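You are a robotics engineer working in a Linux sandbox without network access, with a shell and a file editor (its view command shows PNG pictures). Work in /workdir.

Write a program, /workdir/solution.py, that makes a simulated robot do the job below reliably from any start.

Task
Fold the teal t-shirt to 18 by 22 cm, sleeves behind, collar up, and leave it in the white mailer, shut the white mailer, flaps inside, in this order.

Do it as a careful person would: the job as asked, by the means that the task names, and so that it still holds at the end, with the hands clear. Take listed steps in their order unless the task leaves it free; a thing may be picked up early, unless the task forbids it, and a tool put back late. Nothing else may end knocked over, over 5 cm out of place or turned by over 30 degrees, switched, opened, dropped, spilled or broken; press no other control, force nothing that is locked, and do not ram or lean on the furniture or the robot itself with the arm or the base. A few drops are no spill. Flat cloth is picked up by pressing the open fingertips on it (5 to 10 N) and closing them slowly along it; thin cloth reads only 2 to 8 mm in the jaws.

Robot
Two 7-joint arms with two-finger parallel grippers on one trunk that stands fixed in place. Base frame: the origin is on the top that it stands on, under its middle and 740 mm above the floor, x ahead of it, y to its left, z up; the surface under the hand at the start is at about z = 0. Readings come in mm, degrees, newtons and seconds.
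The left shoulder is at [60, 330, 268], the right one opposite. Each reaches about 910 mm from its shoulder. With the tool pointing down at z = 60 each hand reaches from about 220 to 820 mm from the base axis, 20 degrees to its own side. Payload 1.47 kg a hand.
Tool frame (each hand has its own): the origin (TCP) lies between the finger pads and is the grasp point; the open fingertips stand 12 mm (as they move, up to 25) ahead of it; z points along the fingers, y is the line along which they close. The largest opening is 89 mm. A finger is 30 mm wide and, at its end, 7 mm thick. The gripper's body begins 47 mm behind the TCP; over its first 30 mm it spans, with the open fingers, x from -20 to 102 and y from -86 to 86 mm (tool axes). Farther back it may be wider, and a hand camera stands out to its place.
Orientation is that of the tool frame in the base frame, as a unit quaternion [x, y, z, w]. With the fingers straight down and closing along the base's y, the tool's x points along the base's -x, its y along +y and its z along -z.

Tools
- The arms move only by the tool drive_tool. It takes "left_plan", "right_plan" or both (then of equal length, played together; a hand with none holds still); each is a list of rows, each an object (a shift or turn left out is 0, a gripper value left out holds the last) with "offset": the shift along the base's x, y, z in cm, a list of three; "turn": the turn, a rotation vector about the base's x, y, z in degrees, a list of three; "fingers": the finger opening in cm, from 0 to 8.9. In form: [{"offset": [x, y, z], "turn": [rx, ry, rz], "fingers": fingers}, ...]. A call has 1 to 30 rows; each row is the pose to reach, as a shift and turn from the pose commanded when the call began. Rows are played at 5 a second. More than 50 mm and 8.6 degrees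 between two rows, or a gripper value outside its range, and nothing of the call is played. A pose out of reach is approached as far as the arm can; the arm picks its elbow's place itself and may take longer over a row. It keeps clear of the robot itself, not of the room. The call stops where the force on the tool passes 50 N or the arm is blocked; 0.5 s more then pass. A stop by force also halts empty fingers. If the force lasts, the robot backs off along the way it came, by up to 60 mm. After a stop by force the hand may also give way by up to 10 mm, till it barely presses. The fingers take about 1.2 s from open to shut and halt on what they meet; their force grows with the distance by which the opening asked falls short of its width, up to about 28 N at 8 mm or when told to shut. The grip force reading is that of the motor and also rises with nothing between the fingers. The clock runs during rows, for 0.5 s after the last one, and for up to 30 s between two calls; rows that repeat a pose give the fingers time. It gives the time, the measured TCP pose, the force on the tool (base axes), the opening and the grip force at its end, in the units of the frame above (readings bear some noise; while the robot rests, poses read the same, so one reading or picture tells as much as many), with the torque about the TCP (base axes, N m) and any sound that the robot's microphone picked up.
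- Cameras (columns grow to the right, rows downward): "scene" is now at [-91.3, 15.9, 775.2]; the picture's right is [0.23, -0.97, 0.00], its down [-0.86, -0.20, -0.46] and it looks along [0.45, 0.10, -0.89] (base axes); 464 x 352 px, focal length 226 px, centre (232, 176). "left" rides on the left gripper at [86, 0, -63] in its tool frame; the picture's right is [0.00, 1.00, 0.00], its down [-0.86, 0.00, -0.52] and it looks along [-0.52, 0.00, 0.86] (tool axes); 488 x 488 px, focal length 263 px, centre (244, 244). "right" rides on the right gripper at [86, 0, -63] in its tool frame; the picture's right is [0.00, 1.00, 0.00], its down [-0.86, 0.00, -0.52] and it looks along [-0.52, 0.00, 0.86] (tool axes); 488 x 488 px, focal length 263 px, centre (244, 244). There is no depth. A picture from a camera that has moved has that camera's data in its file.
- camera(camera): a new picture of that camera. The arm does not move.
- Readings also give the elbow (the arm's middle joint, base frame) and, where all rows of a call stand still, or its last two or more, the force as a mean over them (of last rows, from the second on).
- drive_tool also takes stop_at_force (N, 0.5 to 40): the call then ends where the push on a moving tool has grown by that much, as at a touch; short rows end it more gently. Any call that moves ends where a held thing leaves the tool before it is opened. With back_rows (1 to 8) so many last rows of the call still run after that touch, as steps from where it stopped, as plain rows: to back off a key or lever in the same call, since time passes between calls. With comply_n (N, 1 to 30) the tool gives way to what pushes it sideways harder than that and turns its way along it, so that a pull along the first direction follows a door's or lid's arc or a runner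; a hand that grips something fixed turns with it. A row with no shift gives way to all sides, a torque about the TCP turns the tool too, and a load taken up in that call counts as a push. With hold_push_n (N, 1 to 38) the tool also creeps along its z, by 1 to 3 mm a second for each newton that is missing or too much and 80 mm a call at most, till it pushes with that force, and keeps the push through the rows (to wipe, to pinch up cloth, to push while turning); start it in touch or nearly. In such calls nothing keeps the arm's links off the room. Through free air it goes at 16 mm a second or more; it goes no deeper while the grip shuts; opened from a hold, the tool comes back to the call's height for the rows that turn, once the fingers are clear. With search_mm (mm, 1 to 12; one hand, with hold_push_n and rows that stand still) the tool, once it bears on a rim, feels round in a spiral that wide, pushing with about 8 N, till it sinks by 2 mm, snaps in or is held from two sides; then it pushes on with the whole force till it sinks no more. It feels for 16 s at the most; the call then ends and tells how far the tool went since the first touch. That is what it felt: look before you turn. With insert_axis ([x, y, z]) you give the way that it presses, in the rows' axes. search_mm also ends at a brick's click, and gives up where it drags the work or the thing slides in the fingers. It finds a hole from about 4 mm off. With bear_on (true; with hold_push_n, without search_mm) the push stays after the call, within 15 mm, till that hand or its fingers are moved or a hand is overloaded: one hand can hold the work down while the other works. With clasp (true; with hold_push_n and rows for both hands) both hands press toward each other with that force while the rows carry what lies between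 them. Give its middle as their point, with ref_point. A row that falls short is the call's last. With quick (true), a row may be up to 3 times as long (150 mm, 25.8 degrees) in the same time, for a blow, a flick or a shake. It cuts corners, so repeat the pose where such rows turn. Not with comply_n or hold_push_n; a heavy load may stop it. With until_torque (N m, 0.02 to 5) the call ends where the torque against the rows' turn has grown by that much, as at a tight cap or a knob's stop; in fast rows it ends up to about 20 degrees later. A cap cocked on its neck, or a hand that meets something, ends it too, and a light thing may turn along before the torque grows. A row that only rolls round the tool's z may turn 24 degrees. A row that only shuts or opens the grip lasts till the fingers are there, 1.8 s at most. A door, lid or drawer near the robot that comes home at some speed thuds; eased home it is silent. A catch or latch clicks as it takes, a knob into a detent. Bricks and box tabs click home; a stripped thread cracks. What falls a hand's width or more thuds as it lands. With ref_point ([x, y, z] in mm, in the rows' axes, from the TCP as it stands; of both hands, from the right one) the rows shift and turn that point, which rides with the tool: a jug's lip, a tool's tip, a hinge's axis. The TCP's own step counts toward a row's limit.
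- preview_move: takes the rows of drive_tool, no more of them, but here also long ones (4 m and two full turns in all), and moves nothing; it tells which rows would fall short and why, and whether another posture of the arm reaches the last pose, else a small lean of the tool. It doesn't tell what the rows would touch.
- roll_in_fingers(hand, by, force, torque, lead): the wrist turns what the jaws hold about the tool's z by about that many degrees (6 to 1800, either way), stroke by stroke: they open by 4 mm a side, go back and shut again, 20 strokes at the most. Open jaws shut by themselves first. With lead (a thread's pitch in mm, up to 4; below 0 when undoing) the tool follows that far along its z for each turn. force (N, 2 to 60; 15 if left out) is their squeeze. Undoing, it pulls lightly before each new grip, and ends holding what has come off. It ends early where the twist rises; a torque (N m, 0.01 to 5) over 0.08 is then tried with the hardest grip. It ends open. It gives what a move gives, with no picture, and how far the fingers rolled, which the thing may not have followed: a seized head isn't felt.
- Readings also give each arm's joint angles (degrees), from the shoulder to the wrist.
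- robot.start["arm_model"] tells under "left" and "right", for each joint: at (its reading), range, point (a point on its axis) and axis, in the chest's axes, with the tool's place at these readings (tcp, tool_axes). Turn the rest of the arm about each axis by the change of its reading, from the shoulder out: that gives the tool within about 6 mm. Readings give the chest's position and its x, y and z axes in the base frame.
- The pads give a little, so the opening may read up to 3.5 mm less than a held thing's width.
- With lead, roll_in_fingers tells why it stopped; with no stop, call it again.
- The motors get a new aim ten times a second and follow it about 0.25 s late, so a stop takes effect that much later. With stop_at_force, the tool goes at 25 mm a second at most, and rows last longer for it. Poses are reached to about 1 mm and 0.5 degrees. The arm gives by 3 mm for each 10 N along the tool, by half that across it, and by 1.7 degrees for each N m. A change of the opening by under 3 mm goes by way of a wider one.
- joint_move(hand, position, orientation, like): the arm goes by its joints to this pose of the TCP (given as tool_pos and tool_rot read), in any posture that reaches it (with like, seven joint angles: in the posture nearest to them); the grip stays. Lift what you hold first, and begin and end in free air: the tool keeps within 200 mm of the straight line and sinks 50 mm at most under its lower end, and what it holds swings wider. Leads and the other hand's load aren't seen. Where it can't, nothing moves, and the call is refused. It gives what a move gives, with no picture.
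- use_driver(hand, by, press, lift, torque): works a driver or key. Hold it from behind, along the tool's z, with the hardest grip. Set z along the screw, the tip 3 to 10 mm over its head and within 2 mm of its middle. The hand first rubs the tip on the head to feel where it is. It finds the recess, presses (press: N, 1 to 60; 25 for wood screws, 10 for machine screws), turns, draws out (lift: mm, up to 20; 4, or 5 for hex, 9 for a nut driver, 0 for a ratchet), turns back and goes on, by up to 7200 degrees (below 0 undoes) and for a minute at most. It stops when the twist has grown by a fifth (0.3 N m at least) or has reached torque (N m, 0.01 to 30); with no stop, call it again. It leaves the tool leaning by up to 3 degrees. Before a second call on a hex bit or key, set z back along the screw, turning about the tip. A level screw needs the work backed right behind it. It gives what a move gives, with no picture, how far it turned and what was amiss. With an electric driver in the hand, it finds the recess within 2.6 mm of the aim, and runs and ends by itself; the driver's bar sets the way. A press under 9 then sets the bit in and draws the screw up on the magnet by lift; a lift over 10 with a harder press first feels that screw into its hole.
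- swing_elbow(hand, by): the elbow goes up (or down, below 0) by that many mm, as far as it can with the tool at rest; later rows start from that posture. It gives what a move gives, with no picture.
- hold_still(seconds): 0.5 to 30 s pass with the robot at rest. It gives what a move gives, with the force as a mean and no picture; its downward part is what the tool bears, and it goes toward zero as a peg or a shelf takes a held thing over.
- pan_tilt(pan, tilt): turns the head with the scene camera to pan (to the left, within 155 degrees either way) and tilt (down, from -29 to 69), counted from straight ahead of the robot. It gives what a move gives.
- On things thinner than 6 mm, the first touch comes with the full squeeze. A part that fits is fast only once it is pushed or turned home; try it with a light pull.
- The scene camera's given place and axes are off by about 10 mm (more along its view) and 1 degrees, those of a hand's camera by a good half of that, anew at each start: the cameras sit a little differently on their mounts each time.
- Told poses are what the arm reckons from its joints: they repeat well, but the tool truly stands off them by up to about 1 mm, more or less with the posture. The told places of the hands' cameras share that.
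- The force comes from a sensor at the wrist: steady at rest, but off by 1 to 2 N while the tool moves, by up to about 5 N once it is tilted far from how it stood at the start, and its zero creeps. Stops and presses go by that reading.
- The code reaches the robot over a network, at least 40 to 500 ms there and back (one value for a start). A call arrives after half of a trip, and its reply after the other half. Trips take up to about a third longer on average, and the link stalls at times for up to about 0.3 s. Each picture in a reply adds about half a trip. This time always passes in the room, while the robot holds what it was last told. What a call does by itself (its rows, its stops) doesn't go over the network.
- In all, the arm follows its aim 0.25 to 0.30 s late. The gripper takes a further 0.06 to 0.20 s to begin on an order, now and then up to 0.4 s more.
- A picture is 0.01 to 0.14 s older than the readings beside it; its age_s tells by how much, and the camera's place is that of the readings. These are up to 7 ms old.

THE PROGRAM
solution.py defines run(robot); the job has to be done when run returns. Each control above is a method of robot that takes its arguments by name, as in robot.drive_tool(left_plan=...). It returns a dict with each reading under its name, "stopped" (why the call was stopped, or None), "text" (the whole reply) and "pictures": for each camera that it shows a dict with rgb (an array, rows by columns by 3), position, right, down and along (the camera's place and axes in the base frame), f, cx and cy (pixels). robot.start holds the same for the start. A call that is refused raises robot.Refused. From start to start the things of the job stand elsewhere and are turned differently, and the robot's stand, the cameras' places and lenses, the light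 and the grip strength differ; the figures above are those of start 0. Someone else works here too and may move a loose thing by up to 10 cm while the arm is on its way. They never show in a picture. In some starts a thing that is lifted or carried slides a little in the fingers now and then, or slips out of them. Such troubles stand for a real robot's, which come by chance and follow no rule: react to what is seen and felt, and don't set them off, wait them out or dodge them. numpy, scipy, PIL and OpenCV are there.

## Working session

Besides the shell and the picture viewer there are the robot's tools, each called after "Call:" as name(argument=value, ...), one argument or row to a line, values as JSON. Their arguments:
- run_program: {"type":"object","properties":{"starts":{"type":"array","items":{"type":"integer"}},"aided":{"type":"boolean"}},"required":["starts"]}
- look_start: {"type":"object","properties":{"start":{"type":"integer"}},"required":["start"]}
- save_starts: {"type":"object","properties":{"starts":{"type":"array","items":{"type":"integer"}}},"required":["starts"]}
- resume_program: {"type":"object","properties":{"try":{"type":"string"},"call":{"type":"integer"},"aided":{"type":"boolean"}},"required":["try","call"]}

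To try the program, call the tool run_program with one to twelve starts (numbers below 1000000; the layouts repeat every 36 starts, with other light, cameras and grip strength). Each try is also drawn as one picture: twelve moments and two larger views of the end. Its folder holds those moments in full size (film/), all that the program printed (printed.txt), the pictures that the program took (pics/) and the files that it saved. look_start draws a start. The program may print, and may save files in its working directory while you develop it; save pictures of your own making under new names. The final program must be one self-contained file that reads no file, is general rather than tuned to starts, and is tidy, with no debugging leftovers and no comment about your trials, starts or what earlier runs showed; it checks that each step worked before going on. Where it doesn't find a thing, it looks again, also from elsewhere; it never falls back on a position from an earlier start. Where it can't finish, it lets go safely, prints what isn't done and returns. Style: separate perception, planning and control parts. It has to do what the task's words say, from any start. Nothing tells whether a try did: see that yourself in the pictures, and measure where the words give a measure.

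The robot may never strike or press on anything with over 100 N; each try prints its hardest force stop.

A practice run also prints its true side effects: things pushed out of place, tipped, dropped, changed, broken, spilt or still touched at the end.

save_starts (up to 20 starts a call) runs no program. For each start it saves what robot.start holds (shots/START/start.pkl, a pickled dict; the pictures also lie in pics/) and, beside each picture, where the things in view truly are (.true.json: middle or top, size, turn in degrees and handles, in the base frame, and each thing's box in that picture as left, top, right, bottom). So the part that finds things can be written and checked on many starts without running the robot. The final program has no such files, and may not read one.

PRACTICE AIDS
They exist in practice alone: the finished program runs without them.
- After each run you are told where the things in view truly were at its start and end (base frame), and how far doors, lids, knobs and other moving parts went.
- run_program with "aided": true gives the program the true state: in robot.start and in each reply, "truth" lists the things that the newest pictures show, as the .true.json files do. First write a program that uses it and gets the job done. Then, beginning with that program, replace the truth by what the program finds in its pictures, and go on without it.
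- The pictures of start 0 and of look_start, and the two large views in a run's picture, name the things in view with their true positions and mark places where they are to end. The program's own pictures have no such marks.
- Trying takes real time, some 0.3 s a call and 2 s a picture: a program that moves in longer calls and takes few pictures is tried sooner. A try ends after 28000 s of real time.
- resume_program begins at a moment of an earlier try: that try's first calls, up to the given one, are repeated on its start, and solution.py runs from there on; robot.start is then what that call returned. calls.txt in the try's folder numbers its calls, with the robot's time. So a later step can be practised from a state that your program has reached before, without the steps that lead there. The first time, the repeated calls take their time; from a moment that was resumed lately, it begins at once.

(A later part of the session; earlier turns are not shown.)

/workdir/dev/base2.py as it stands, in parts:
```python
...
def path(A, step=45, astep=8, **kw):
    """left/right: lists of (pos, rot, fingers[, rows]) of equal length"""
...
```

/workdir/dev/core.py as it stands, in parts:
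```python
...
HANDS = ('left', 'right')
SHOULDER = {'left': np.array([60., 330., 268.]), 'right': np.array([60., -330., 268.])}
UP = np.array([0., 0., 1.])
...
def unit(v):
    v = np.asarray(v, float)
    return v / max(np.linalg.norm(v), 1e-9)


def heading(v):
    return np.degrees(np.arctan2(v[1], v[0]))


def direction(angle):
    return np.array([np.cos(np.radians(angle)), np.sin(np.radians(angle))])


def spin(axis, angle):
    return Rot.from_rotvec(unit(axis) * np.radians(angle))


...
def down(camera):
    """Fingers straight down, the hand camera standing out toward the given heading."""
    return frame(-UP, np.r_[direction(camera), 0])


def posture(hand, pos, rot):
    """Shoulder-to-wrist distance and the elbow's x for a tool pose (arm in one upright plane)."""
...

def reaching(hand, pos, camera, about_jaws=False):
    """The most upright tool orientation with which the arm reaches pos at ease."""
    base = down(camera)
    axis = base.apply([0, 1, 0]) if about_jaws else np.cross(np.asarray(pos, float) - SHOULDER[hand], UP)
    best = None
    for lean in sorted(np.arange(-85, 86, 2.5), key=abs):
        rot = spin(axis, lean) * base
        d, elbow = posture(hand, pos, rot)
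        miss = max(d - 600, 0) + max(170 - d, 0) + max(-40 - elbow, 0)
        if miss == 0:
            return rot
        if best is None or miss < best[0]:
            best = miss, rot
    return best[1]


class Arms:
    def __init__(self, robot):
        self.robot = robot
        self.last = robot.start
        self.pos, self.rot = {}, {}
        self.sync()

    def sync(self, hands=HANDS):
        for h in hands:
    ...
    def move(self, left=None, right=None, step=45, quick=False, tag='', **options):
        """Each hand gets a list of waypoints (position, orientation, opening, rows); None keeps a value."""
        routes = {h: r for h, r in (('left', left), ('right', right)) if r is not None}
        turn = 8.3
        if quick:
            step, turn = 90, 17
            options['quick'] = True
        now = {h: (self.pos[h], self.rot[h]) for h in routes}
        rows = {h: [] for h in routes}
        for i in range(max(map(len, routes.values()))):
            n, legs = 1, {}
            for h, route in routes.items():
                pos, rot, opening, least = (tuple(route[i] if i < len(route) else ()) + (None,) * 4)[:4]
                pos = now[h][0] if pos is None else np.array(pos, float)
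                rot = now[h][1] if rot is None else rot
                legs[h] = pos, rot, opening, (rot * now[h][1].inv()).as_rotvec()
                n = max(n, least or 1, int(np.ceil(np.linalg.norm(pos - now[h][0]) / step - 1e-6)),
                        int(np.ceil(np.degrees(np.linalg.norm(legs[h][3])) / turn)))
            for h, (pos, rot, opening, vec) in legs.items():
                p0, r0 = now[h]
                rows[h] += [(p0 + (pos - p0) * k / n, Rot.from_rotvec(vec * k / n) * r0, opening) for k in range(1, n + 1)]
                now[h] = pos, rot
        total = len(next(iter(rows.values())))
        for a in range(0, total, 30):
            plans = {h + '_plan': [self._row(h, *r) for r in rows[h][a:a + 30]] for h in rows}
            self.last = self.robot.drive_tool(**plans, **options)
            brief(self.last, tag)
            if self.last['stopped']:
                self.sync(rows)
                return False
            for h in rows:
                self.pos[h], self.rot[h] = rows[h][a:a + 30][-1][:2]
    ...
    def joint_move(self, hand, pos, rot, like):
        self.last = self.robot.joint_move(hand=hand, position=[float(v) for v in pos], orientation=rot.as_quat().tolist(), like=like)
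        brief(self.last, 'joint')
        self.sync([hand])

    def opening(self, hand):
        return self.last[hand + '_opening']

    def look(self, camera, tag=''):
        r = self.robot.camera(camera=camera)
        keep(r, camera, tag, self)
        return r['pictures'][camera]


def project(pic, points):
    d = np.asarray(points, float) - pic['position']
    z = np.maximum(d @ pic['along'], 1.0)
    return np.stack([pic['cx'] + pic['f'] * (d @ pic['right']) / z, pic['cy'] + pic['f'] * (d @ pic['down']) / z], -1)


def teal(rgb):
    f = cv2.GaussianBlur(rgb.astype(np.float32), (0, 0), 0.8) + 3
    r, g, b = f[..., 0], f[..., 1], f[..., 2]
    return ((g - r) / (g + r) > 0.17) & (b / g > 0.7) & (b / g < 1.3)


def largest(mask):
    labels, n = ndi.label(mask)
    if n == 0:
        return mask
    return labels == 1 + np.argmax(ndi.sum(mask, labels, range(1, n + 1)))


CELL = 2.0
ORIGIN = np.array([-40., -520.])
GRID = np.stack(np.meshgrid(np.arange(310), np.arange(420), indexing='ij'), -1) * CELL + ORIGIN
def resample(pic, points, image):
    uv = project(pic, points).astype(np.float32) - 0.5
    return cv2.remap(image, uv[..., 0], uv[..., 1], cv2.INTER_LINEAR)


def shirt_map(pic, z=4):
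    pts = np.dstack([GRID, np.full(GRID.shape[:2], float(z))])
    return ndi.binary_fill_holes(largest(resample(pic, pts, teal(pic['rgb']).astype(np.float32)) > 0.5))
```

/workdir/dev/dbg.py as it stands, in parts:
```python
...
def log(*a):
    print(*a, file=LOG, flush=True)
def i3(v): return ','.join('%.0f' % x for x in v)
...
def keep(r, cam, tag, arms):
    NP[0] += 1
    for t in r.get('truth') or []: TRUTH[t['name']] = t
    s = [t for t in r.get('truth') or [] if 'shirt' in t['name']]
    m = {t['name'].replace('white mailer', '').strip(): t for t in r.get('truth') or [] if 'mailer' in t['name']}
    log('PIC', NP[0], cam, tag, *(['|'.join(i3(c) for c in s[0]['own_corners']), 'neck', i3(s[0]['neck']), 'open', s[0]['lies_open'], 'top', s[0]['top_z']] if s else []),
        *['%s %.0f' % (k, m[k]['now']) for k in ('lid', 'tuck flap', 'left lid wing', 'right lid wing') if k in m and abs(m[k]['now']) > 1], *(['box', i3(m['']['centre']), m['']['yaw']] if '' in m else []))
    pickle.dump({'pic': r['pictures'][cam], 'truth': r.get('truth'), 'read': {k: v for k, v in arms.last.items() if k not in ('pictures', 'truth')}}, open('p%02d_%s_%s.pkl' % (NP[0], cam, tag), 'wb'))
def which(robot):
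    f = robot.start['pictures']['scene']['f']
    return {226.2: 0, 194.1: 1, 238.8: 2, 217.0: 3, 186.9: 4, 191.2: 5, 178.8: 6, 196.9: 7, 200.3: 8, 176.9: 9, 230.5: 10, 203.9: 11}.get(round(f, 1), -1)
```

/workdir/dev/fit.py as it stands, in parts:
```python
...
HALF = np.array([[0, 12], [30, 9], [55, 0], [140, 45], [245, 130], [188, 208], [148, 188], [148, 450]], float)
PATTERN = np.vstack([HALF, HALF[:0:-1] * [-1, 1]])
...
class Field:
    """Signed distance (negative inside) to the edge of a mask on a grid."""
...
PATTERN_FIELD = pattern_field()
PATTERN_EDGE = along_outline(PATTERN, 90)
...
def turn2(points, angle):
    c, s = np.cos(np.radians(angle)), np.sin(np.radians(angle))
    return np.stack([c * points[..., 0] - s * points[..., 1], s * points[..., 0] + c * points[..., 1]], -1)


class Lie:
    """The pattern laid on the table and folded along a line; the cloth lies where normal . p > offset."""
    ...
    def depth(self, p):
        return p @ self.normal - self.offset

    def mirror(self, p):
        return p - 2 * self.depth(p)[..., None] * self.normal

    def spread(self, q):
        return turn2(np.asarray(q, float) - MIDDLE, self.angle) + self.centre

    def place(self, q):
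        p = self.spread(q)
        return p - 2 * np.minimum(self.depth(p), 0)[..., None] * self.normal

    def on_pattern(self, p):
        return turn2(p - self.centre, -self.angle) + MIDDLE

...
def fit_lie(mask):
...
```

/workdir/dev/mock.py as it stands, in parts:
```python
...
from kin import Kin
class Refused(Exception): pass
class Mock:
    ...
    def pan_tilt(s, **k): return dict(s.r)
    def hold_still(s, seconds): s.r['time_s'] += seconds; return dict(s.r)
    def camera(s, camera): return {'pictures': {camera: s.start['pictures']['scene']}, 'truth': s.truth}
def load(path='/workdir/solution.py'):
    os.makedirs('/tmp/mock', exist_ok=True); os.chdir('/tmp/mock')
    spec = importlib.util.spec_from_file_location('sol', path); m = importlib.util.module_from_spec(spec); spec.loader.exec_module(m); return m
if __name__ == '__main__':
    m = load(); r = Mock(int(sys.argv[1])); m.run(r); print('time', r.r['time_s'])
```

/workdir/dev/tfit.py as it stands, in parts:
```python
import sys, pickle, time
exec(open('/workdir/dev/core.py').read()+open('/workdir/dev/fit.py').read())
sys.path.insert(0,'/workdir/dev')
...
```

```bash
cd /workdir && python3 - <<'E'
s=open('dev/core.py').read()
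a=s.index('def reaching'); b=s.index('class Arms')
s=s[:a]+'''def reaching(hand, pos, camera, axis=None):
    """The most upright tool orientation, leaning about the given axis, with which the arm reaches pos at ease."""
    base = down(camera)
    if axis is None:
        axis = np.cross(np.asarray(pos, float) - SHOULDER[hand], UP)
    best = None
    for lean in sorted(np.arange(-85, 86, 2.5), key=abs):
        rot = spin(axis, lean) * base
        d, elbow = posture(hand, pos, rot)
        miss = max(d - 610, 0) + max(165 - d, 0) + max(-35 - elbow, 0)
        if miss == 0:
            return rot
        if best is None or miss < best[0]:
            best = miss, rot
    return best[1]


'''+s[b:]
open('dev/core.py','w').write(s)
E
cat > dev/c2.py <<'E'


SIDE = {'left': 1, 'right': -1}
OTHER = {'left': 'right', 'right': 'left'}
ACROSS = np.array([0., 1., 0.])
PARK = np.array([400., 250., 320.])
VAR = {}


def wrap(angle):
    return (angle + 180) % 360 - 180


def azimuth(hand, p):
    return heading(np.asarray(p)[:2] - SHOULDER[hand][:2])


def wrist_limit(hand, p, camera):
    az = azimuth(hand, p)
    return az + np.clip(camera - az, -162, 162)


def at(hand, pos, camera=None, opening=None, rows=None, axis=None):
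    camera = wrist_limit(hand, pos, 90 * SIDE[hand] if camera is None else camera)
    return pos, reaching(hand, pos, camera, axis), opening, rows


def pinch(A, spots, o=44):
    routes = {}
    for h, (p, cam) in spots.items():
        R = reaching(h, [p[0], p[1], 25], cam, down(cam).apply(ACROSS))
        z, x = R.apply(UP), R.apply([1, 0, 0])
        g = np.r_[p, 0] - 23 * z + [0, 0, 15 * abs(x[2]) + 0.5]
        routes[h] = [(g + [0, 0, 90], R, o), (g + [0, 0, 25], None, o, 2), (g + [0, 0, 5], None, o, 1), (g, None, o, 2)]
    A.move(tag='down', **routes)
    A.move(tag='shut', **{h: [(None, None, 0)] for h in spots})
    return all(A.opening(h) > 1.2 for h in spots)


def far_tip(mask, root, inset=18):
    P = GRID[mask]
    e = P[np.argmax(np.linalg.norm(P - root, axis=1))]
    u = unit(e - P[np.linalg.norm(P - e, axis=1) < 45].mean(0))
    log('tip', i3(e), u.round(2))
    return e - inset * u, u


def survey(A, tag='top'):
    R = spin(ACROSS, -10) * down(0)
    view = np.array([350., -40, 480]) - R.apply([86, 0, -63])
    routes = {}
    for h, goal in (('left', at('left', PARK, 60, 44)), ('right', (view, R, 89))):
        p = A.pos[h]
        routes[h] = [(None, None, 44), (p - 70 * A.rot[h].apply(UP) + [0, 0, 20 if p[2] < 150 else -70],), goal]
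    A.move(tag='survey', **routes)
    pic = A.look('right', tag)
    pts = np.dstack([GRID, np.full(GRID.shape[:2], 4.)])
    cloth = largest(resample(pic, pts, teal(pic['rgb']).astype(np.float32)) > 0.5)
    mask = ndi.binary_fill_holes(cloth)
    return mask, (mask & ~cloth).sum() * CELL ** 2


def spread_by_tips(A, mask):
    ok = mask & (np.linalg.norm(GRID - SHOULDER['right'][:2], axis=-1) > 165) & (np.linalg.norm(GRID, axis=-1) > 130)
    p, u = far_tip(ok, GRID[mask].mean(0), 22)
    cam = azimuth('right', p) + wrap(2 * (heading(u) + 45 - azimuth('right', p))) / 2 - 45
    if not pinch(A, {'right': (p, wrist_limit('right', p, cam))}):
        return False
    top = np.array([350., 90, 545])
    A.move(tag='hang', right=[at('right', [max(p[0], 300), p[1], 200], -60), at('right', [350, (p[1] + 90) / 2, 420]), at('right', top)],
           left=[at('left', [400, 290, 400], 90, 44)])
    e, e2 = np.array([350., -400, 130]), [350., -470, 130]
    A.move(tag='trail', step=40, right=[at('right', top - [0, 15, 40]), at('right', (top + e) / 2 - [0, 0, 20]), at('right', e), at('right', e2)],
           left=[(), (), at('left', [370, 30, 300], 90, 89), at('left', [370, -90, 260])])
    p, u = far_tip(shirt_map(A.look('left', 'trail')), A.pos['right'][:2])
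    if not pinch(A, {'left': (p, wrist_limit('left', p, 90 + np.clip(wrap(heading(u) - 90), -45, 45)))}):
        return False
    cams = {'left': 70, 'right': -70}
    A.move(tag='both', left=[at('left', [370, 40, 250], 70), at('left', [400, 90, 420], 70)], right=[at('right', [370, -310, 250], -70), at('right', [400, -290, 420], -70)])
    lay(A, stretch(A, 70), cams, 330)
    return True


def stretch(A, room):
    l, r = A.pos['left'], A.pos['right']
    A.move(tag='stretch', left=[(l + room * ACROSS,)], right=[(r - room * ACROSS,)], stop_at_force=2.5)
    return A.pos['left'][1] - A.pos['right'][1] - 8


def lay(A, span, cams, depth, x_min=100):
    y = {'left': min(135, span / 2 - 30)}
    y['right'] = y['left'] - span
    x_end = max(x_min, 60 + np.sqrt(max(175 ** 2 - (330 + y['right']) ** 2, 0)), 470 - depth)
    z = A.pos['left'][2]
    way = [(535, z), (535, 0.72 * depth), (x_end + 190, 95), (x_end + 70, 48), (x_end, 38)]
    A.move(tag='lay', step=40, **{h: [at(h, [x, y[h], z], cams[h], axis=ACROSS if x < 400 else None) for x, z in way] for h in HANDS})


def hold_points(lie, mask):
    """Pinch points on the shoulders or else on the hem that lie free, with their distance over the flat cloth."""
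    field, P = Field(mask, ORIGIN), GRID[mask]

    def free(q, out, corner):
        flat = lie.spread(q - 20 * out)
        if abs(lie.depth(flat)) > 35 and PATTERN_FIELD(lie.on_pattern(lie.mirror(flat))[None])[0] < 15:
            return None
        p = lie.place(q)
        n = turn2(out, lie.angle)
        if abs(lie.depth(flat)) <= 35 and corner:
            n = unit(p - P[np.linalg.norm(P - p, axis=1) < 90].mean(0))
        elif lie.depth(flat) < 0:
            n = n - 2 * (n @ lie.normal) * lie.normal
        if corner:
            near = P[np.linalg.norm(P - p, axis=1) < 45]
            return near[np.argmax(near @ n)] - 26 * n if len(near) > 40 else None
        t = np.arange(-30., 31)
        inside = field(p + t[:, None] * n) < 0
        return p + (t[np.argmin(inside)] - 17) * n if inside[0] and not inside[-1] else None

    found = []
    for s in (1, -1):
        for u in VAR['u'] + np.array([0, -20, 20, -40, 40]):
            q = np.array([s * u, np.interp(u, HALF[2:5, 0], HALF[2:5, 1])])
            p = free(q, unit([s * 0.53, -0.85]), False)
            if p is not None and p[0] < 488:
                found.append((p, q - [s * 9, -14]))
                break
    if len(found) == 2:
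        return 'shoulders', found[0][0], found[1][0], np.linalg.norm(found[0][1] - found[1][1])
    hem = [free(HALF[-1] * [s, 1], unit([s, 1]), True) for s in (1, -1)]
    if hem[0] is not None and hem[1] is not None:
        return 'hem', hem[0], hem[1], 2 * HALF[-1, 0] - 37
    return None


def pair_at(centre, turn, span, cams, rows=None):
    d = np.r_[direction(90 + turn), 0] * span / 2
    return {h: at(h, np.asarray(centre, float) + SIDE[h] * d, cams[h] + turn, rows=rows) for h in HANDS}


def follow(A, pairs, **options):
    return A.move(**{h: [p[h] for p in pairs] for h in HANDS}, **options)


def take_pair(A, left, right, span):
    """Pinch two points, hang the shirt from them in front of the robot; gives the hands' camera headings."""
    turn = wrap(heading(left - right) - 90)
    spots, cams = {}, {}
    for h, p in (('left', left), ('right', right)):
        outward = abs(90 * SIDE[h] + turn - azimuth(h, p)) < 185
        cams[h] = SIDE[h] * (70 if outward else -110)
        spots[h] = p, wrist_limit(h, p, SIDE[h] * (90 if outward else -90) + turn)
    if not pinch(A, spots):
        return None
    mid, gap = (left + right) / 2, min(np.linalg.norm(left - right), span - 25)
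    goal = np.array([390., -30])
    legs = [pair_at([*(mid + (goal - mid) * f), z], turn * (1 - g), gap + (span - 25 - gap) * g, cams)
            for f, g, z in ((0.1, 0, 120), (0.6, 0.2, 260), (1, 0.6, 390), (1, 1, 500))]
    follow(A, legs, tag='lift')
    return cams


def swap_hands(A, span, cams):
    legs = [pair_at([340, 20, 480], -45, span, cams), pair_at([320, 70, 430], -90, span, cams), pair_at([320, 70, 230], -90, span, cams),
            pair_at([320, -20, 70], -90, span, cams), pair_at([320, -80, 36], -90, span, cams)]
    follow(A, legs, tag='turn')
    far, near = A.pos['left'][:2].copy(), A.pos['right'][:2].copy()
    A.move(tag='swap', left=[(None, None, 44), ([*far, 120],), at('left', [420, 130, 170], 0), at('left', [250, 100, 170], 0)],
           right=[(None, None, 44), ([*near, 120],), at('right', [270, -170, 170], -50), at('right', [420, -170, 170], 0)])
    A.look('scene', 'swap')
    return take_pair(A, near + [0, 4], far + [0, 4], span)


def print_faces_robot(A):
    pic = A.look('scene', 'hang')
    cloth = largest(teal(pic['rgb']))
    holes = (ndi.binary_fill_holes(cloth) & ~cloth).sum()
    log('holes', holes, 'of', cloth.sum())
    return holes > 0.008 * cloth.sum()


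def missing_area(lie, mask):
    q = np.stack(np.meshgrid(np.arange(-250., 251, 4), np.arange(0., 451, 4)), -1).reshape(-1, 2)
    q = q[PATTERN_FIELD(q) < -10]
    return 16 * (Field(mask, ORIGIN)(lie.spread(q)) > 0).sum()


def carry_over(A, arcs, tag):
    """Each hand brings its pinch from a point over a crease to a point, along a flat arc."""
    routes = {}
    for h, (a, b, cam, height) in arcs.items():
        routes[h] = []
        for t in np.linspace(0, np.pi, 13)[1:]:
            p = np.r_[a + (b - a) * (1 - np.cos(t)) / 2, 30 + height * np.sin(t) + 8 * t / np.pi]
            routes[h].append(at(h, p, cam))
    A.move(tag=tag, **routes)


def fold_side(A, lie, s):
    out = turn2(np.array([s, 0.]), lie.angle)
    o, inset = VAR['o'], VAR['inset']
    v = 430.
    while lie.spread([s * 135, v])[0] > 482:
        v -= 5
    grips = [np.array([212., 156]), np.array([HALF[-1, 0] - inset, v])]
    near = 'left' if out[1] > 0 else 'right'
    spots, arcs = {}, {}
    for h, q in zip((near, OTHER[near]), grips):
        p = lie.spread(q * [s, 1])
        cam = wrap(2 * (heading(out) + 90)) / 2
        reach = q[0] - o / 2 - np.interp(q[1], [0, 450], VAR['crease'])
        spots[h] = p, cam
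        arcs[h] = p, p - 2 * reach * out, cam, 0.7 * reach
    if not pinch(A, spots, o):
        log('PINCH FAILED')
    A.look('scene', 'pinched')
    carry_over(A, arcs, 'side')


def refit(lie, mask, keep):
    """Shift and turn the pattern to the part of its edge that has not been folded."""
    field, edge = Field(mask, ORIGIN), PATTERN_EDGE[keep(PATTERN_EDGE)]
    fit = least_squares(lambda v: field(Lie(*v, 0, -1e4).spread(edge)), lie.params[:3], loss='cauchy', f_scale=8, x_scale=[4, 4, 1])
    return Lie(*fit.x, 0, -1e4)


def move_mailer(A, box, goal):
    def grip(c, yaw, z):
        return np.r_[np.asarray(c) + 114 * direction(yaw - 90), z], down(yaw)
    c, yaw = box
    A.move(tag='box', left=[(*grip(c, yaw, 300), 60), grip(c, yaw, 130), (*grip(c, yaw, 60), None, 3), (None, None, 0)])
    A.move(tag='slide', step=25, left=[grip(*goal, 60), (None, None, 44), grip(*goal, 140), at('left', PARK, 60)])


def run(robot):
    k = which(robot)
    VAR.update({0: dict(u=110, o=44, inset=15, crease=(97, 75)), 1: dict(u=140, o=32, inset=12, crease=(97, 75)),
                3: dict(u=175, o=44, inset=5, crease=(97, 75)), 5: dict(u=140, o=44, inset=15, crease=(93, 85))}[k])
    A = Arms(robot)
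    A.joint_move('right', [330, -100, 380], down(0), [40, -10, 0, 90, 0, 90, 40])
    A.joint_move('left', [420, 330, 420], down(90), [0, -15, 0, 95, 0, 100, 90])
    robot.pan_tilt(pan=10, tilt=50)
    A.look('scene', 'start')
    robot.pan_tilt(pan=-4, tilt=50)
    t = TRUTH['white mailer']
    move_mailer(A, (t['centre'][:2], t['yaw']), ([365, 450], 85))
    for cycle in range(6):
        mask, printed = survey(A)
        cost, lie = fit_lie(mask)[0]
        missing = missing_area(lie, mask)
        hold = hold_points(lie, mask) if cost < 0.7 else None
        log('FIT %.2f' % cost, i3(lie.params), 'print', printed, 'missing', missing, hold)
        collar_near = abs(wrap(lie.angle + 90)) < 25
        if cost < 0.7 and missing < 16000 and printed < 800 and collar_near:
            break
        if hold is None:
            spread_by_tips(A, mask)
            continue
        kind, a, b, span = hold
        left, right = (a, b) if a[1] > b[1] else (b, a)
        cams = take_pair(A, left, right, span)
        if cams is None:
            continue
        span = stretch(A, 35)
        if not print_faces_robot(A) and kind == 'shoulders':
            cams = swap_hands(A, span, cams)
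            if cams is None:
                continue
            span = stretch(A, 35)
            print_faces_robot(A)
        lay(A, span, cams, 430, 100 if kind == 'shoulders' else 80)
    else:
        return
    lie = refit(lie, mask, lambda q: q[:, 1] > -1)
    fold_side(A, lie, 1)
    mask, _ = survey(A, 'side1')
    lie = refit(lie, mask, lambda q: q[:, 0] < 60)
    log('REFIT', i3(lie.params))
    fold_side(A, lie, -1)
    mask, _ = survey(A, 'side2')
    lie = refit(lie, mask, lambda q: abs(q[:, 0]) < 70)
    q = lie.on_pattern(GRID[mask])
    mid = (np.percentile(q[:, 0], 2) + np.percentile(q[:, 0], 98)) / 2
    v = min(np.percentile(q[:, 1], 99) - 15, 215 + (482 - lie.centre[0]))
    log('REFIT', i3(lie.params), 'mid', mid, 'v', v)
    spots, arcs = {}, {}
    for s in (1, -1):
        p = lie.spread([mid + s * 52, v])
        h = 'left' if p[1] > lie.spread([mid, v])[1] else 'right'
        cam = 90 * SIDE[h] + wrap(lie.angle + 90)
        spots[h] = p, cam
        arcs[h] = p, lie.spread([mid + s * 52, 55]), cam, 150
    if not pinch(A, spots):
        log('PINCH FAILED')
    carry_over(A, arcs, 'half')
    A.look('scene', 'held')
    survey(A, 'half')
    A.look('scene', 'half')
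E
cat dev/core.py dev/dbg.py dev/fit.py dev/c2.py > solution.py
python3 - <<'E'
s=open('/workdir/dev/mock.py').read()
s=s.replace("""    def camera(s, camera): return {'pictures': {camera: s.start['pictures']['scene']}, 'truth': s.truth}""",
"""    def camera(s, camera):
        if QUEUE.get(camera):
            q = QUEUE[camera]; f = q.pop(0) if len(q) > 1 else q[0]
            return {'pictures': {camera: pickle.load(open(f, 'rb'))['pic']}, 'truth': s.truth}
        return {'pictures': {camera: s.start['pictures']['scene']}, 'truth': s.truth}""")
s=s.replace("class Refused","QUEUE = {}\nclass Refused")
s=s.replace("    m = load();","    for f in sys.argv[2:]: QUEUE.setdefault(os.path.basename(f).split('_')[1], []).append(os.path.abspath(f))\n    m = load();")
open('/workdir/dev/mock.py','w').write(s)
E
python3 - <<'E'
# synthetic flat pictures for the dry run
import pickle, numpy as np, cv2
exec(open('/workdir/dev/core.py').read()+open('/workdir/dev/fit.py').read())
import os; os.makedirs('/tmp/syn',exist_ok=True)
for name,x,ang,pr in (('hem',295,90,1),('flat',280,-90,0)):
    pic=dict(rgb=np.full((488,488,3),(190,170,130),np.uint8),position=np.array([300.,-30,500]),right=np.array([0,-1.,0]),down=np.array([-1.,0,0]),along=np.array([0,0,-1.]),f=263,cx=244,cy=244)
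    L=Lie(x,-30,ang,0,-1e4); P=L.spread(PATTERN)
    cv2.fillPoly(pic['rgb'],[project(pic,np.c_[P,np.full(len(P),4)]).round().astype(np.int32)],(30,110,105))
    if pr: cv2.circle(pic['rgb'],(244,244),20,(230,230,230),-1)
    pickle.dump({'pic':pic},open('/tmp/syn/p_right_%s.pkl'%name,'wb'))
E
python3 dev/mock.py 0 runs/013_start5/p01*.pkl runs/013_start5/p03*.pkl runs/013_start5/p08*.pkl /tmp/syn/p_right_hem.pkl /tmp/syn/p_right_flat.pkl runs/013_start5/p06*.pkl; grep -v '^down\|^shut' /tmp/mock/log.txt | cut -c1-170
```

```text
jm right [ 40. -23.   0. 114.   0.  88.  40.] []
jm left [  0. -20.  -0. 105.   0.  95.  90.] []
t42 right [ 250. -343.  153.] err0 elbow[-105. -325.  516.] q[ -2. -44.   0. 164.  -2.  73.  62.]
t42 right [ 261. -208.  264.] err0 elbow[ -85. -425.  510.] q[ 33. -46.   0. 148.  -2.  82.  68.]
t99 left [249. 169. 210.] err0 elbow[-76. 428. 514.] q[ 36. -45.   0. 156.   6.  70.  -3.]
t99 left [274. 182. 228.] err0 elbow[-78. 411. 519.] q[ 31. -43.   0. 152.   5.  72.   8.]
t104 right [ 231. -225.  143.] err0 elbow[ -79. -397.  522.] q[ 26. -41.  -0. 165.   6.  68.  23.]
time 138.10000000000002
joint t4  L 370,547,344 F0,0,0 o88.8 R 330,-100,380 F0,0,0 o88.8 real0
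joint t7  L 420,330,420 F0,0,0 o88.8 R 330,-100,380 F0,0,0 o88.8 real0
PIC 1 scene start 160,-46,1|194,-105,1|216,-141,5|112,19,1 neck 178,-169,1 open 0.24 top 73.0 box 288,311,2 81.0
box t10  L 401,293,60 F0,0,0 o4.0 R 330,-100,380 F0,0,0 o88.8 real0
slide t15  L 400,250,320 F0,0,0 o44.0 R 330,-100,380 F0,0,0 o88.8 real0
survey t17  L 400,250,320 F0,0,0 o44.0 R 276,-40,403 F0,0,0 o89.0 real0
PIC 2 right top 160,-46,1|194,-105,1|216,-141,5|112,19,1 neck 178,-169,1 open 0.24 top 73.0 box 288,311,2 81.0
FIT 1.70 279,-30,253,-106,-49 print 0.0 missing 96384 None
tip 214,-238 [ 0.42 -0.91]
hang t25  L 400,290,400 F0,0,0 o44.0 R 350,90,545 F0,0,0 o4.0 real1
trail t30  L 370,-90,260 F0,0,0 o89.0 R 350,-470,130 F0,0,0 o4.0 real1
PIC 3 left trail 160,-46,1|194,-105,1|216,-141,5|112,19,1 neck 178,-169,1 open 0.24 top 73.0 box 288,311,2 81.0
tip 292,-126 [-0.64  0.77]
both t37  L 400,90,420 F0,0,0 o4.0 R 400,-290,420 F0,0,0 o4.0 real1
stretch t38  L 400,160,420 F0,0,0 o4.0 R 400,-360,420 F0,0,0 o4.0 real1
lay t42  L 229,135,38 F0,0,0 o4.0 R 229,-377,38 F0,0,0 o4.0 real2
survey t46  L 400,250,320 F0,0,0 o44.0 R 276,-40,403 F0,0,0 o89.0 real2
PIC 4 right top 160,-46,1|194,-105,1|216,-141,5|112,19,1 neck 178,-169,1 open 0.24 top 73.0 box 288,311,2 81.0
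FIT 0.32 210,-138,336,1,190 print 0.0 missing 54576 ('hem', array([411.75547441,  -9.39164411]), array([221.49241238, 107.79475042]), np.float64(259.0))
lift t54  L 390,87,500 F0,0,0 o4.0 R 390,-147,500 F0,0,0 o4.0 real3
stretch t55  L 390,122,500 F0,0,0 o4.0 R 390,-182,500 F0,0,0 o4.0 real3
PIC 5 scene hang 160,-46,1|194,-105,1|216,-141,5|112,19,1 neck 178,-169,1 open 0.24 top 73.0 box 288,311,2 81.0
holes 0 of 5086
lay t60  L 147,118,38 F0,0,0 o4.0 R 147,-178,38 F0,0,0 o4.0 real3
survey t66  L 400,250,320 F0,0,0 o44.0 R 276,-40,403 F0,0,0 o89.0 real3
PIC 6 right top 160,-46,1|194,-105,1|216,-141,5|112,19,1 neck 178,-169,1 open 0.24 top 73.0 box 288,311,2 81.0
FIT 0.01 293,-31,90,0,60 print 4396.0 missing 0 ('shoulders', array([465.39925303,  70.49536514]), array([ 465.47931991, -132.57337776]), np.float64(202.0))
lift t74  L 390,58,500 F0,0,0 o4.0 R 390,-118,500 F0,0,0 o4.0 real4
stretch t75  L 390,94,500 F0,0,0 o4.0 R 390,-154,500 F0,0,0 o4.0 real4
PIC 7 scene hang 160,-46,1|194,-105,1|216,-141,5|112,19,1 neck 178,-169,1 open 0.24 top 73.0 box 288,311,2 81.0
holes 0 of 5086
turn t80  L 440,-80,36 F0,0,0 o4.0 R 200,-80,36 F0,0,0 o4.0 real4
swap t85  L 250,100,170 F0,0,0 o44.0 R 420,-170,170 F0,0,0 o44.0 real5
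PIC 8 scene swap 160,-46,1|194,-105,1|216,-141,5|112,19,1 neck 178,-169,1 open 0.24 top 73.0 box 288,311,2 81.0
lift t92  L 390,77,500 F0,0,0 o4.0 R 390,-137,500 F0,0,0 o4.0 real5
stretch t93  L 390,112,500 F0,0,0 o4.0 R 390,-172,500 F0,0,0 o4.0 real5
PIC 9 scene hang 160,-46,1|194,-105,1|216,-141,5|112,19,1 neck 178,-169,1 open 0.24 top 73.0 box 288,311,2 81.0
holes 0 of 5086
lay t99  L 126,108,38 F0,0,0 o4.0 R 126,-168,38 F0,0,0 o4.0 real5
survey t104  L 400,250,320 F0,0,0 o44.0 R 276,-40,403 F0,0,0 o89.0 real5
PIC 10 right top 160,-46,1|194,-105,1|216,-141,5|112,19,1 neck 178,-169,1 open 0.24 top 73.0 box 288,311,2 81.0
FIT 0.01 279,-31,270,-180,-514 print 0.0 missing 0 ('shoulders', array([ 106.36666273, -132.1904493 ]), array([106.57700461,  70.87820044]), np.float64(202.0))
PIC 11 scene pinched 160,-46,1|194,-105,1|216,-141,5|112,19,1 neck 178,-169,1 open 0.24 top 73.0 box 288,311,2 81.0
side t112  L 479,-95,38 F0,0,0 o4.0 R 220,-42,38 F0,0,0 o4.0 real6
survey t115  L 400,250,320 F0,0,0 o44.0 R 276,-40,403 F0,0,0 o89.0 real6
PIC 12 right side1 160,-46,1|194,-105,1|216,-141,5|112,19,1 neck 178,-169,1 open 0.24 top 73.0 box 288,311,2 81.0
REFIT 279,-30,270,0,-10000
PIC 13 scene pinched 160,-46,1|194,-105,1|216,-141,5|112,19,1 neck 178,-169,1 open 0.24 top 73.0 box 288,311,2 81.0
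side t123  L 220,-19,38 F0,0,0 o4.0 R 479,33,38 F0,0,0 o4.0 real7
survey t126  L 400,250,320 F0,0,0 o44.0 R 276,-40,403 F0,0,0 o89.0 real7
PIC 14 right side2 160,-46,1|194,-105,1|216,-141,5|112,19,1 neck 178,-169,1 open 0.24 top 73.0 box 288,311,2 81.0
REFIT 279,-28,270,0,-10000 mid 2.525287041595618 v 417.82188010444116
half t135  L 119,21,38 F0,0,0 o4.0 R 119,-83,38 F0,0,0 o4.0 real7
PIC 15 scene held 160,-46,1|194,-105,1|216,-141,5|112,19,1 neck 178,-169,1 open 0.24 top 73.0 box 288,311,2 81.0
survey t138  L 400,250,320 F0,0,0 o44.0 R 276,-40,403 F0,0,0 o89.0 real7
PIC 16 right half 160,-46,1|194,-105,1|216,-141,5|112,19,1 neck 178,-169,1 open 0.24 top 73.0 box 288,311,2 81.0
PIC 17 scene half 160,-46,1|194,-105,1|216,-141,5|112,19,1 neck 178,-169,1 open 0.24 top 73.0 box 288,311,2 81.0
```

```bash
cd /workdir && python3 - <<'E'
s=open('dev/core.py').read()
s=s.replace('''class Arms:''','''def eased(hand, pos, rot):
    """The orientation, leant inward as far as it takes to keep the elbow from swinging back."""
    axis = np.cross(UP, pos - SHOULDER[hand])
    for lean in range(60):
        leant = spin(axis, lean) * rot
        if posture(hand, pos, leant)[1] > -60:
            return leant
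    return rot


def between(a, b, part):
    return a[0] + (b[0] - a[0]) * part, Rot.from_rotvec((b[1] * a[1].inv()).as_rotvec() * part) * a[1]


def rows_needed(a, b, step, turn):
    return int(np.ceil(max(np.linalg.norm(b[0] - a[0]) / step, np.degrees((b[1] * a[1].inv()).magnitude()) / turn, 1) - 1e-6))


class Arms:''')
a=s.index("        now = {h: (self.pos"); b=s.index("        total = len(")
s=s[:a]+'''        now = {h: (self.pos[h], self.rot[h]) for h in routes}
        rows = {h: [] for h in routes}
        for i in range(max(map(len, routes.values()))):
            n, goal, opening = 1, {}, {}
            for h, route in routes.items():
                pos, rot, opening[h], least = (tuple(route[i] if i < len(route) else ()) + (None,) * 4)[:4]
                goal[h] = now[h][0] if pos is None else np.array(pos, float), now[h][1] if rot is None else rot
                n = max(n, least or 1, rows_needed(now[h], goal[h], step, turn))
            start = now
            for k in range(1, n + 1):
                aim = {h: between(start[h], goal[h], k / n) for h in routes}
                aim = {h: (p, eased(h, p, r)) for h, (p, r) in aim.items()}
                m = max(rows_needed(now[h], aim[h], 1.01 * step, 1.02 * turn) for h in routes)
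                for h in routes:
                    rows[h] += [(*between(now[h], aim[h], j / m), opening[h]) for j in range(1, m + 1)]
                now = aim
'''+s[b:]
open('dev/core.py','w').write(s)
s=open('dev/c2.py').read()
s=s.replace("175 ** 2 - (330","160 ** 2 - (330 + y['right']) ** 2, 0)) + max(-200 - y['right'], 0) * 0.3, 470 - depth)#").replace("# + y['right']) ** 2, 0)), 470 - depth)","")
s=s.replace("span / 2 - 30)}","span / 2 - 25)}")
open('dev/c2.py','w').write(s)
E
grep -n 'x_end =' dev/c2.py
cat dev/core.py dev/dbg.py dev/fit.py dev/c2.py > solution.py
python3 dev/mock.py 0 runs/013_start5/p01*.pkl runs/013_start5/p03*.pkl runs/013_start5/p08*.pkl /tmp/syn/p_right_hem.pkl /tmp/syn/p_right_flat.pkl runs/013_start5/p06*.pkl; grep '^lay' /tmp/mock/log.txt | cut -c1-170
```

```text
93:    x_end = max(x_min, 60 + np.sqrt(max(160 ** 2 - (330 + y['right']) ** 2, 0)) + max(-200 - y['right'], 0) * 0.3, 470 - depth)
jm right [ 40. -23.   0. 114.   0.  88.  40.] []
jm left [  0. -20.  -0. 105.   0.  95.  90.] []
time 139.70000000000002
lay t42  L 266,135,38 F0,0,0 o4.0 R 266,-377,38 F0,0,0 o4.0 real2
lay t61  L 91,123,38 F0,0,0 o4.0 R 91,-173,38 F0,0,0 o4.0 real3
lay t100  L 100,113,38 F0,0,0 o4.0 R 100,-163,38 F0,0,0 o4.0 real6
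```

```bash
cd /workdir && sed -i 's/0) \* 0.3, 470/0) * 0.13, 470/' dev/c2.py && cat dev/core.py dev/dbg.py dev/fit.py dev/c2.py > solution.py
```

```text
(no output)
```

Call:
run_program(
  starts=[0,1,3,5],
  aided=true,
)

```text
start 0: the program ran to its end; ended at 209 s after 59 calls; force stops 0; side effects: pressed on front window pane with the arm or base; picture: runs/014_start0/film.png
truly, at the start (base frame, mm): white mailer inside top [284.0, 312.0, 3.0], turned 81.0 degrees; teal t-shirt middle [178.0, -54.0, 26.0], its own corners (two of the hem, then the upper outer ends) [[160.0, -46.0, 1.0], [194.0, -105.0, 1.0], [216.0, -141.0, 5.0], [112.0, 19.0, 1.0]], the middle of its top edge [178.0, -169.0, 1.0], 24% lying open; white mailer middle [288.0, 311.0, 2.0], turned 81.0 degrees; white mailer right lid wing middle [201.0, 482.0, 180.0], turned to -0.0 degrees (shut 90.0, open 0.0); white mailer tuck flap middle [176.0, 330.0, 310.0], turned to 0.0 degrees (shut 90.0, open 0.0); white mailer left lid wing middle [150.0, 178.0, 180.0], turned to -0.0 degrees (shut 90.0, open 0.0); white mailer left wall top middle [265.0, 173.0, 60.0], turned to 89.6 degrees (shut 90.0, open 0.0); white mailer right wall top middle [311.0, 449.0, 60.0], turned to 89.6 degrees (shut 90.0, open 0.0); white mailer left outer wall middle [265.0, 169.0, 31.0], turned to 89.5 degrees (shut 90.0, open 0.0); white mailer right outer wall middle [311.0, 453.0, 31.0], turned to 89.5 degrees (shut 90.0, open 0.0); white mailer right inner wall middle [310.0, 446.0, 31.0], turned to 89.7 degrees (shut 90.0, open 0.0); white mailer lid middle [176.0, 330.0, 172.0], turned to -0.0 degrees (shut 90.0, open 0.0); white mailer front wall middle [400.0, 292.0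, 30.0], turned to 90.0 degrees (shut 90.0, open 0.0); pencil tin middle [345.0, 710.0, 8.0], turned 86.0 degrees; cable box middle [265.0, 710.0, 9.0], turned 90.0 degrees; card pack middle [180.0, 710.0, 9.0], turned 93.0 degrees
truly, at the end (base frame, mm): teal t-shirt middle [277.0, -80.0, 7.0], its own corners (two of the hem, then the upper outer ends) [[231.0, -370.0, 18.0], [419.0, -143.0, 1.0], [251.0, 157.0, 9.0], [447.0, -130.0, 11.0]], the middle of its top edge [305.0, 83.0, 2.0], 51% lying open; white mailer middle [362.0, 446.0, 2.0], turned 86.0 degrees; white mailer left lid wing middle [235.0, 302.0, 180.0], turned to -0.0 degrees (shut 90.0, open 0.0); white mailer tuck flap middle [245.0, 455.0, 310.0], turned to -0.0 degrees (shut 90.0, open 0.0); white mailer left wall top middle [351.0, 307.0, 60.0], turned to 89.6 degrees (shut 90.0, open 0.0); white mailer lid middle [247.0, 455.0, 172.0], turned to -0.7 degrees (shut 90.0, open 0.0); white mailer left outer wall middle [351.0, 303.0, 31.0], turned to 89.5 degrees (shut 90.0, open 0.0); white mailer front wall middle [476.0, 438.0, 30.0], turned to 89.4 degrees (shut 90.0, open 0.0); white mailer back wall middle [248.0, 455.0, 31.0], turned to 90.0 degrees (shut 90.0, open 0.0); white mailer right lid wing middle [258.0, 609.0, 180.0], turned to -0.0 degrees (shut 90.0, open 0.0); white mailer right inner wall middle [372.0, 582.0, 31.0], turned to 89.7 degrees (shut 90.0, open 0.0)
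truly, parts that move: white mailer right lid wing turns from 90 (shut) to 0 (open) degrees: -0 at the start, -0 to -0 on the way, -0 at the end; white mailer tuck flap turns from 90 (shut) to 0 (open) degrees: 0 at the start, 0 to 0 on the way, -0 at the end; white mailer left lid wing turns from 90 (shut) to 0 (open) degrees: -0 at the start, -0 to -0 on the way, -0 at the end; white mailer left wall top turns from 90 (shut) to 0 (open) degrees: 89.6 at the start, 89.6 to 89.6 on the way, 89.6 at the end; white mailer right wall top turns from 90 (shut) to 0 (open) degrees: 89.6 at the start, 89.6 to 89.6 on the way, 89.6 at the end; white mailer left outer wall turns from 90 (shut) to 0 (open) degrees: 89.5 at the start, 89.5 to 89.5 on the way, 89.5 at the end; white mailer right outer wall turns from 90 (shut) to 0 (open) degrees: 89.5 at the start, 89.5 to 89.5 on the way, 89.5 at the end; white mailer right inner wall turns from 90 (shut) to 0 (open) degrees: 89.7 at the start, 89.7 to 89.7 on the way, 89.7 at the end

start 1: the program ran to its end; ended at 248 s after 75 calls; force stops 0; side effects: return tee is still touched; picture: runs/014_start1/film.png
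truly, at the start (base frame, mm): white mailer inside top [305.0, 398.0, 3.0], turned 86.0 degrees; teal t-shirt middle [178.0, -54.0, 26.0], its own corners (two of the hem, then the upper outer ends) [[160.0, -46.0, 1.0], [194.0, -105.0, 1.0], [216.0, -141.0, 5.0], [112.0, 19.0, 1.0]], the middle of its top edge [178.0, -169.0, 1.0], 24% lying open; white mailer middle [309.0, 398.0, 2.0], turned 86.0 degrees; white mailer tuck flap middle [195.0, 406.0, 310.0], turned to 0.0 degrees (shut 90.0, open 0.0); white mailer lid middle [195.0, 406.0, 172.0], turned to -0.0 degrees (shut 90.0, open 0.0); white mailer right wall top middle [318.0, 538.0, 60.0], turned to 89.6 degrees (shut 90.0, open 0.0); white mailer right inner wall middle [318.0, 534.0, 31.0], turned to 89.7 degrees (shut 90.0, open 0.0); white mailer right outer wall middle [319.0, 541.0, 31.0], turned to 89.5 degrees (shut 90.0, open 0.0); white mailer front wall middle [423.0, 390.0, 30.0], turned to 90.0 degrees (shut 90.0, open 0.0); white mailer left lid wing middle [185.0, 252.0, 180.0], turned to -0.0 degrees (shut 90.0, open 0.0); white mailer left wall top middle [300.0, 258.0, 60.0], turned to 89.6 degrees (shut 90.0, open 0.0); white mailer back wall middle [195.0, 406.0, 31.0], turned to 90.0 degrees (shut 90.0, open 0.0); white mailer left outer wall middle [300.0, 255.0, 31.0], turned to 89.5 degrees (shut 90.0, open 0.0); white mailer left inner wall middle [300.0, 262.0, 31.0], turned to 89.7 degrees (shut 90.0, open 0.0); pencil tin middle [345.0, 710.0, 8.0], turned 86.0 degrees; cable box middle [265.0, 710.0, 9.0], turned 90.0 degrees
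truly, at the end (base frame, mm): teal t-shirt middle [220.0, -29.0, 6.0], its own corners (two of the hem, then the upper outer ends) [[446.0, 133.0, 2.0], [440.0, -190.0, 5.0], [126.0, -217.0, 1.0], [123.0, 155.0, 1.0]], the middle of its top edge [111.0, -33.0, 30.0], 86% lying open; white mailer middle [363.0, 449.0, 2.0], turned 85.0 degrees; white mailer left lid wing middle [236.0, 305.0, 180.0], turned to -0.0 degrees (shut 90.0, open 0.0); white mailer left outer wall middle [351.0, 306.0, 31.0], turned to 89.5 degrees (shut 90.0, open 0.0); white mailer left wall top middle [351.0, 309.0, 60.0], turned to 89.6 degrees (shut 90.0, open 0.0); white mailer lid middle [249.0, 458.0, 172.0], turned to -0.5 degrees (shut 90.0, open 0.0)
truly, parts that move: white mailer tuck flap turns from 90 (shut) to 0 (open) degrees: 0 at the start, 0 to 0 on the way, -0 at the end; white mailer lid turns from 90 (shut) to 0 (open) degrees: -0 at the start, -0.5 to -0 on the way, -0.5 at the end; white mailer right wall top turns from 90 (shut) to 0 (open) degrees: 89.6 at the start, 89.6 to 89.6 on the way, 89.6 at the end; white mailer right inner wall turns from 90 (shut) to 0 (open) degrees: 89.7 at the start, 89.7 to 89.7 on the way, 89.7 at the end; white mailer right outer wall turns from 90 (shut) to 0 (open) degrees: 89.5 at the start, 89.5 to 89.5 on the way, 89.5 at the end; white mailer front wall turns from 90 (shut) to 0 (open) degrees: 90 at the start, 89.7 to 90 on the way, 89.7 at the end; white mailer left lid wing turns from 90 (shut) to 0 (open) degrees: -0 at the start, -0 to -0 on the way, -0 at the end; white mailer left wall top turns from 90 (shut) to 0 (open) degrees: 89.6 at the start, 89.6 to 89.6 on the way, 89.6 at the end

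start 3: the program ran to its end; ended at 226 s after 75 calls; force stops 0; side effects: return tee is still touched; picture: runs/014_start3/film.png
truly, at the start (base frame, mm): white mailer inside top [361.0, 335.0, 3.0], turned 91.0 degrees; teal t-shirt middle [178.0, -54.0, 26.0], its own corners (two of the hem, then the upper outer ends) [[160.0, -46.0, 1.0], [194.0, -105.0, 1.0], [216.0, -141.0, 5.0], [112.0, 19.0, 1.0]], the middle of its top edge [178.0, -169.0, 1.0], 24% lying open; white mailer middle [365.0, 335.0, 2.0], turned 91.0 degrees; white mailer right lid wing middle [249.0, 488.0, 180.0], turned to -0.0 degrees (shut 90.0, open 0.0); white mailer tuck flap middle [249.0, 334.0, 310.0], turned to -0.0 degrees (shut 90.0, open 0.0); white mailer right wall top middle [364.0, 475.0, 60.0], turned to 89.6 degrees (shut 90.0, open 0.0); white mailer lid middle [250.0, 334.0, 172.0], turned to -0.4 degrees (shut 90.0, open 0.0); white mailer right outer wall middle [364.0, 478.0, 31.0], turned to 89.5 degrees (shut 90.0, open 0.0); white mailer front wall middle [479.0, 336.0, 30.0], turned to 90.0 degrees (shut 90.0, open 0.0); white mailer back wall middle [251.0, 334.0, 31.0], turned to 90.0 degrees (shut 90.0, open 0.0); pencil tin middle [345.0, 710.0, 8.0], turned 86.0 degrees; white mailer left lid wing middle [252.0, 180.0, 180.0], turned to -0.0 degrees (shut 90.0, open 0.0); cable box middle [265.0, 710.0, 9.0], turned 90.0 degrees; white mailer left wall top middle [366.0, 195.0, 60.0], turned to 89.6 degrees (shut 90.0, open 0.0); white mailer left inner wall middle [366.0, 199.0, 31.0], turned to 89.7 degrees (shut 90.0, open 0.0); white mailer left outer wall middle [366.0, 191.0, 31.0], turned to 89.5 degrees (shut 90.0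, open 0.0)
truly, at the end (base frame, mm): teal t-shirt middle [344.0, -62.0, -2.0], its own corners (two of the hem, then the upper outer ends) [[527.0, 75.0, -78.0], [520.0, -226.0, -60.0], [227.0, -309.0, 27.0], [257.0, 186.0, 21.0]], the middle of its top edge [164.0, -45.0, 2.0], 84% lying open; white mailer middle [354.0, 430.0, 2.0], turned 81.0 degrees; white mailer left outer wall middle [332.0, 288.0, 31.0], turned to 89.5 degrees (shut 90.0, open 0.0); white mailer left lid wing middle [214.0, 296.0, 180.0], turned to -1.5 degrees (shut 90.0, open 0.0); white mailer back wall middle [241.0, 447.0, 31.0], turned to 89.9 degrees (shut 90.0, open 0.0); white mailer lid middle [238.0, 448.0, 172.0], turned to -1.5 degrees (shut 90.0, open 0.0); white mailer front wall middle [466.0, 413.0, 30.0], turned to 89.9 degrees (shut 90.0, open 0.0)
truly, parts that move: white mailer right lid wing turns from 90 (shut) to 0 (open) degrees: -0 at the start, -0 to -0 on the way, -0 at the end; white mailer tuck flap turns from 90 (shut) to 0 (open) degrees: -0 at the start, -0 to -0 on the way, -0 at the end; white mailer right wall top turns from 90 (shut) to 0 (open) degrees: 89.6 at the start, 89.6 to 89.6 on the way, 89.6 at the end; white mailer lid turns from 90 (shut) to 0 (open) degrees: -0.4 at the start, -1.5 to -0.4 on the way, -1.5 at the end; white mailer right outer wall turns from 90 (shut) to 0 (open) degrees: 89.5 at the start, 89.5 to 89.5 on the way, 89.5 at the end; white mailer front wall turns from 90 (shut) to 0 (open) degrees: 90 at the start, 89.9 to 90 on the way, 89.9 at the end; white mailer back wall turns from 90 (shut) to 0 (open) degrees: 90 at the start, 89.9 to 90 on the way, 89.9 at the end; white mailer left lid wing turns from 90 (shut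) to 0 (open) degrees: -0 at the start, -1.5 to -0 on the way, -1.5 at the end

start 5: the program ran to its end; ended at 268 s after 84 calls; force stops 0; side effects: return tee is still touched; picture: runs/014_start5/film.png
truly, at the start (base frame, mm): white mailer inside top [316.0, 330.0, 3.0], turned 90.0 degrees; teal t-shirt middle [178.0, -104.0, 26.0], its own corners (two of the hem, then the upper outer ends) [[160.0, -96.0, 1.0], [194.0, -155.0, 1.0], [216.0, -191.0, 5.0], [112.0, -31.0, 1.0]], the middle of its top edge [178.0, -219.0, 1.0], 24% lying open; white mailer middle [320.0, 330.0, 2.0], turned 90.0 degrees; white mailer tuck flap middle [206.0, 330.0, 310.0], turned to 0.0 degrees (shut 90.0, open 0.0); white mailer right lid wing middle [206.0, 484.0, 180.0], turned to -0.0 degrees (shut 90.0, open 0.0); white mailer lid middle [206.0, 330.0, 172.0], turned to -0.0 degrees (shut 90.0, open 0.0); white mailer left lid wing middle [206.0, 176.0, 180.0], turned to -0.0 degrees (shut 90.0, open 0.0); white mailer right wall top middle [320.0, 470.0, 60.0], turned to 89.6 degrees (shut 90.0, open 0.0); white mailer right inner wall middle [320.0, 466.0, 31.0], turned to 89.7 degrees (shut 90.0, open 0.0); white mailer right outer wall middle [320.0, 474.0, 31.0], turned to 89.5 degrees (shut 90.0, open 0.0); white mailer front wall middle [434.0, 330.0, 30.0], turned to 90.0 degrees (shut 90.0, open 0.0); white mailer left wall top middle [320.0, 190.0, 60.0], turned to 89.6 degrees (shut 90.0, open 0.0); white mailer left outer wall middle [320.0, 186.0, 31.0], turned to 89.5 degrees (shut 90.0, open 0.0); white mailer left inner wall middle [320.0, 194.0, 31.0], turned to 89.7 degrees (shut 90.0, open 0.0); white mailer back wall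 middle [206.0, 330.0, 31.0], turned to 90.0 degrees (shut 90.0, open 0.0); white mailer left back ear middle [259.0, 190.0, 29.0], turned to 89.8 degrees (shut 90.0, open 0.0)
truly, at the end (base frame, mm): teal t-shirt middle [230.0, -97.0, 12.0], its own corners (two of the hem, then the upper outer ends) [[188.0, -221.0, 23.0], [381.0, -102.0, 19.0], [185.0, 137.0, 1.0], [262.0, -142.0, 5.0]], the middle of its top edge [290.0, -13.0, 15.0], 36% lying open; white mailer middle [363.0, 450.0, 2.0], turned 86.0 degrees; white mailer left lid wing middle [236.0, 305.0, 180.0], turned to -0.0 degrees (shut 90.0, open 0.0); white mailer back wall middle [250.0, 459.0, 31.0], turned to 90.0 degrees (shut 90.0, open 0.0); white mailer lid middle [248.0, 459.0, 172.0], turned to -0.7 degrees (shut 90.0, open 0.0)
truly, parts that move: white mailer tuck flap turns from 90 (shut) to 0 (open) degrees: 0 at the start, 0 to 0 on the way, -0 at the end; white mailer right lid wing turns from 90 (shut) to 0 (open) degrees: -0 at the start, -0 to -0 on the way, -0 at the end; white mailer lid turns from 90 (shut) to 0 (open) degrees: -0 at the start, -0.7 to -0 on the way, -0.7 at the end; white mailer left lid wing turns from 90 (shut) to 0 (open) degrees: -0 at the start, -0 to -0 on the way, -0 at the end; white mailer right wall top turns from 90 (shut) to 0 (open) degrees: 89.6 at the start, 89.6 to 89.6 on the way, 89.6 at the end; white mailer right inner wall turns from 90 (shut) to 0 (open) degrees: 89.7 at the start, 89.7 to 89.7 on the way, 89.7 at the end; white mailer right outer wall turns from 90 (shut) to 0 (open) degrees: 89.5 at the start, 89.5 to 89.5 on the way, 89.5 at the end; white mailer front wall turns from 90 (shut) to 0 (open) degrees: 90 at the start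, 89.5 to 90 on the way, 89.5 at the end
```

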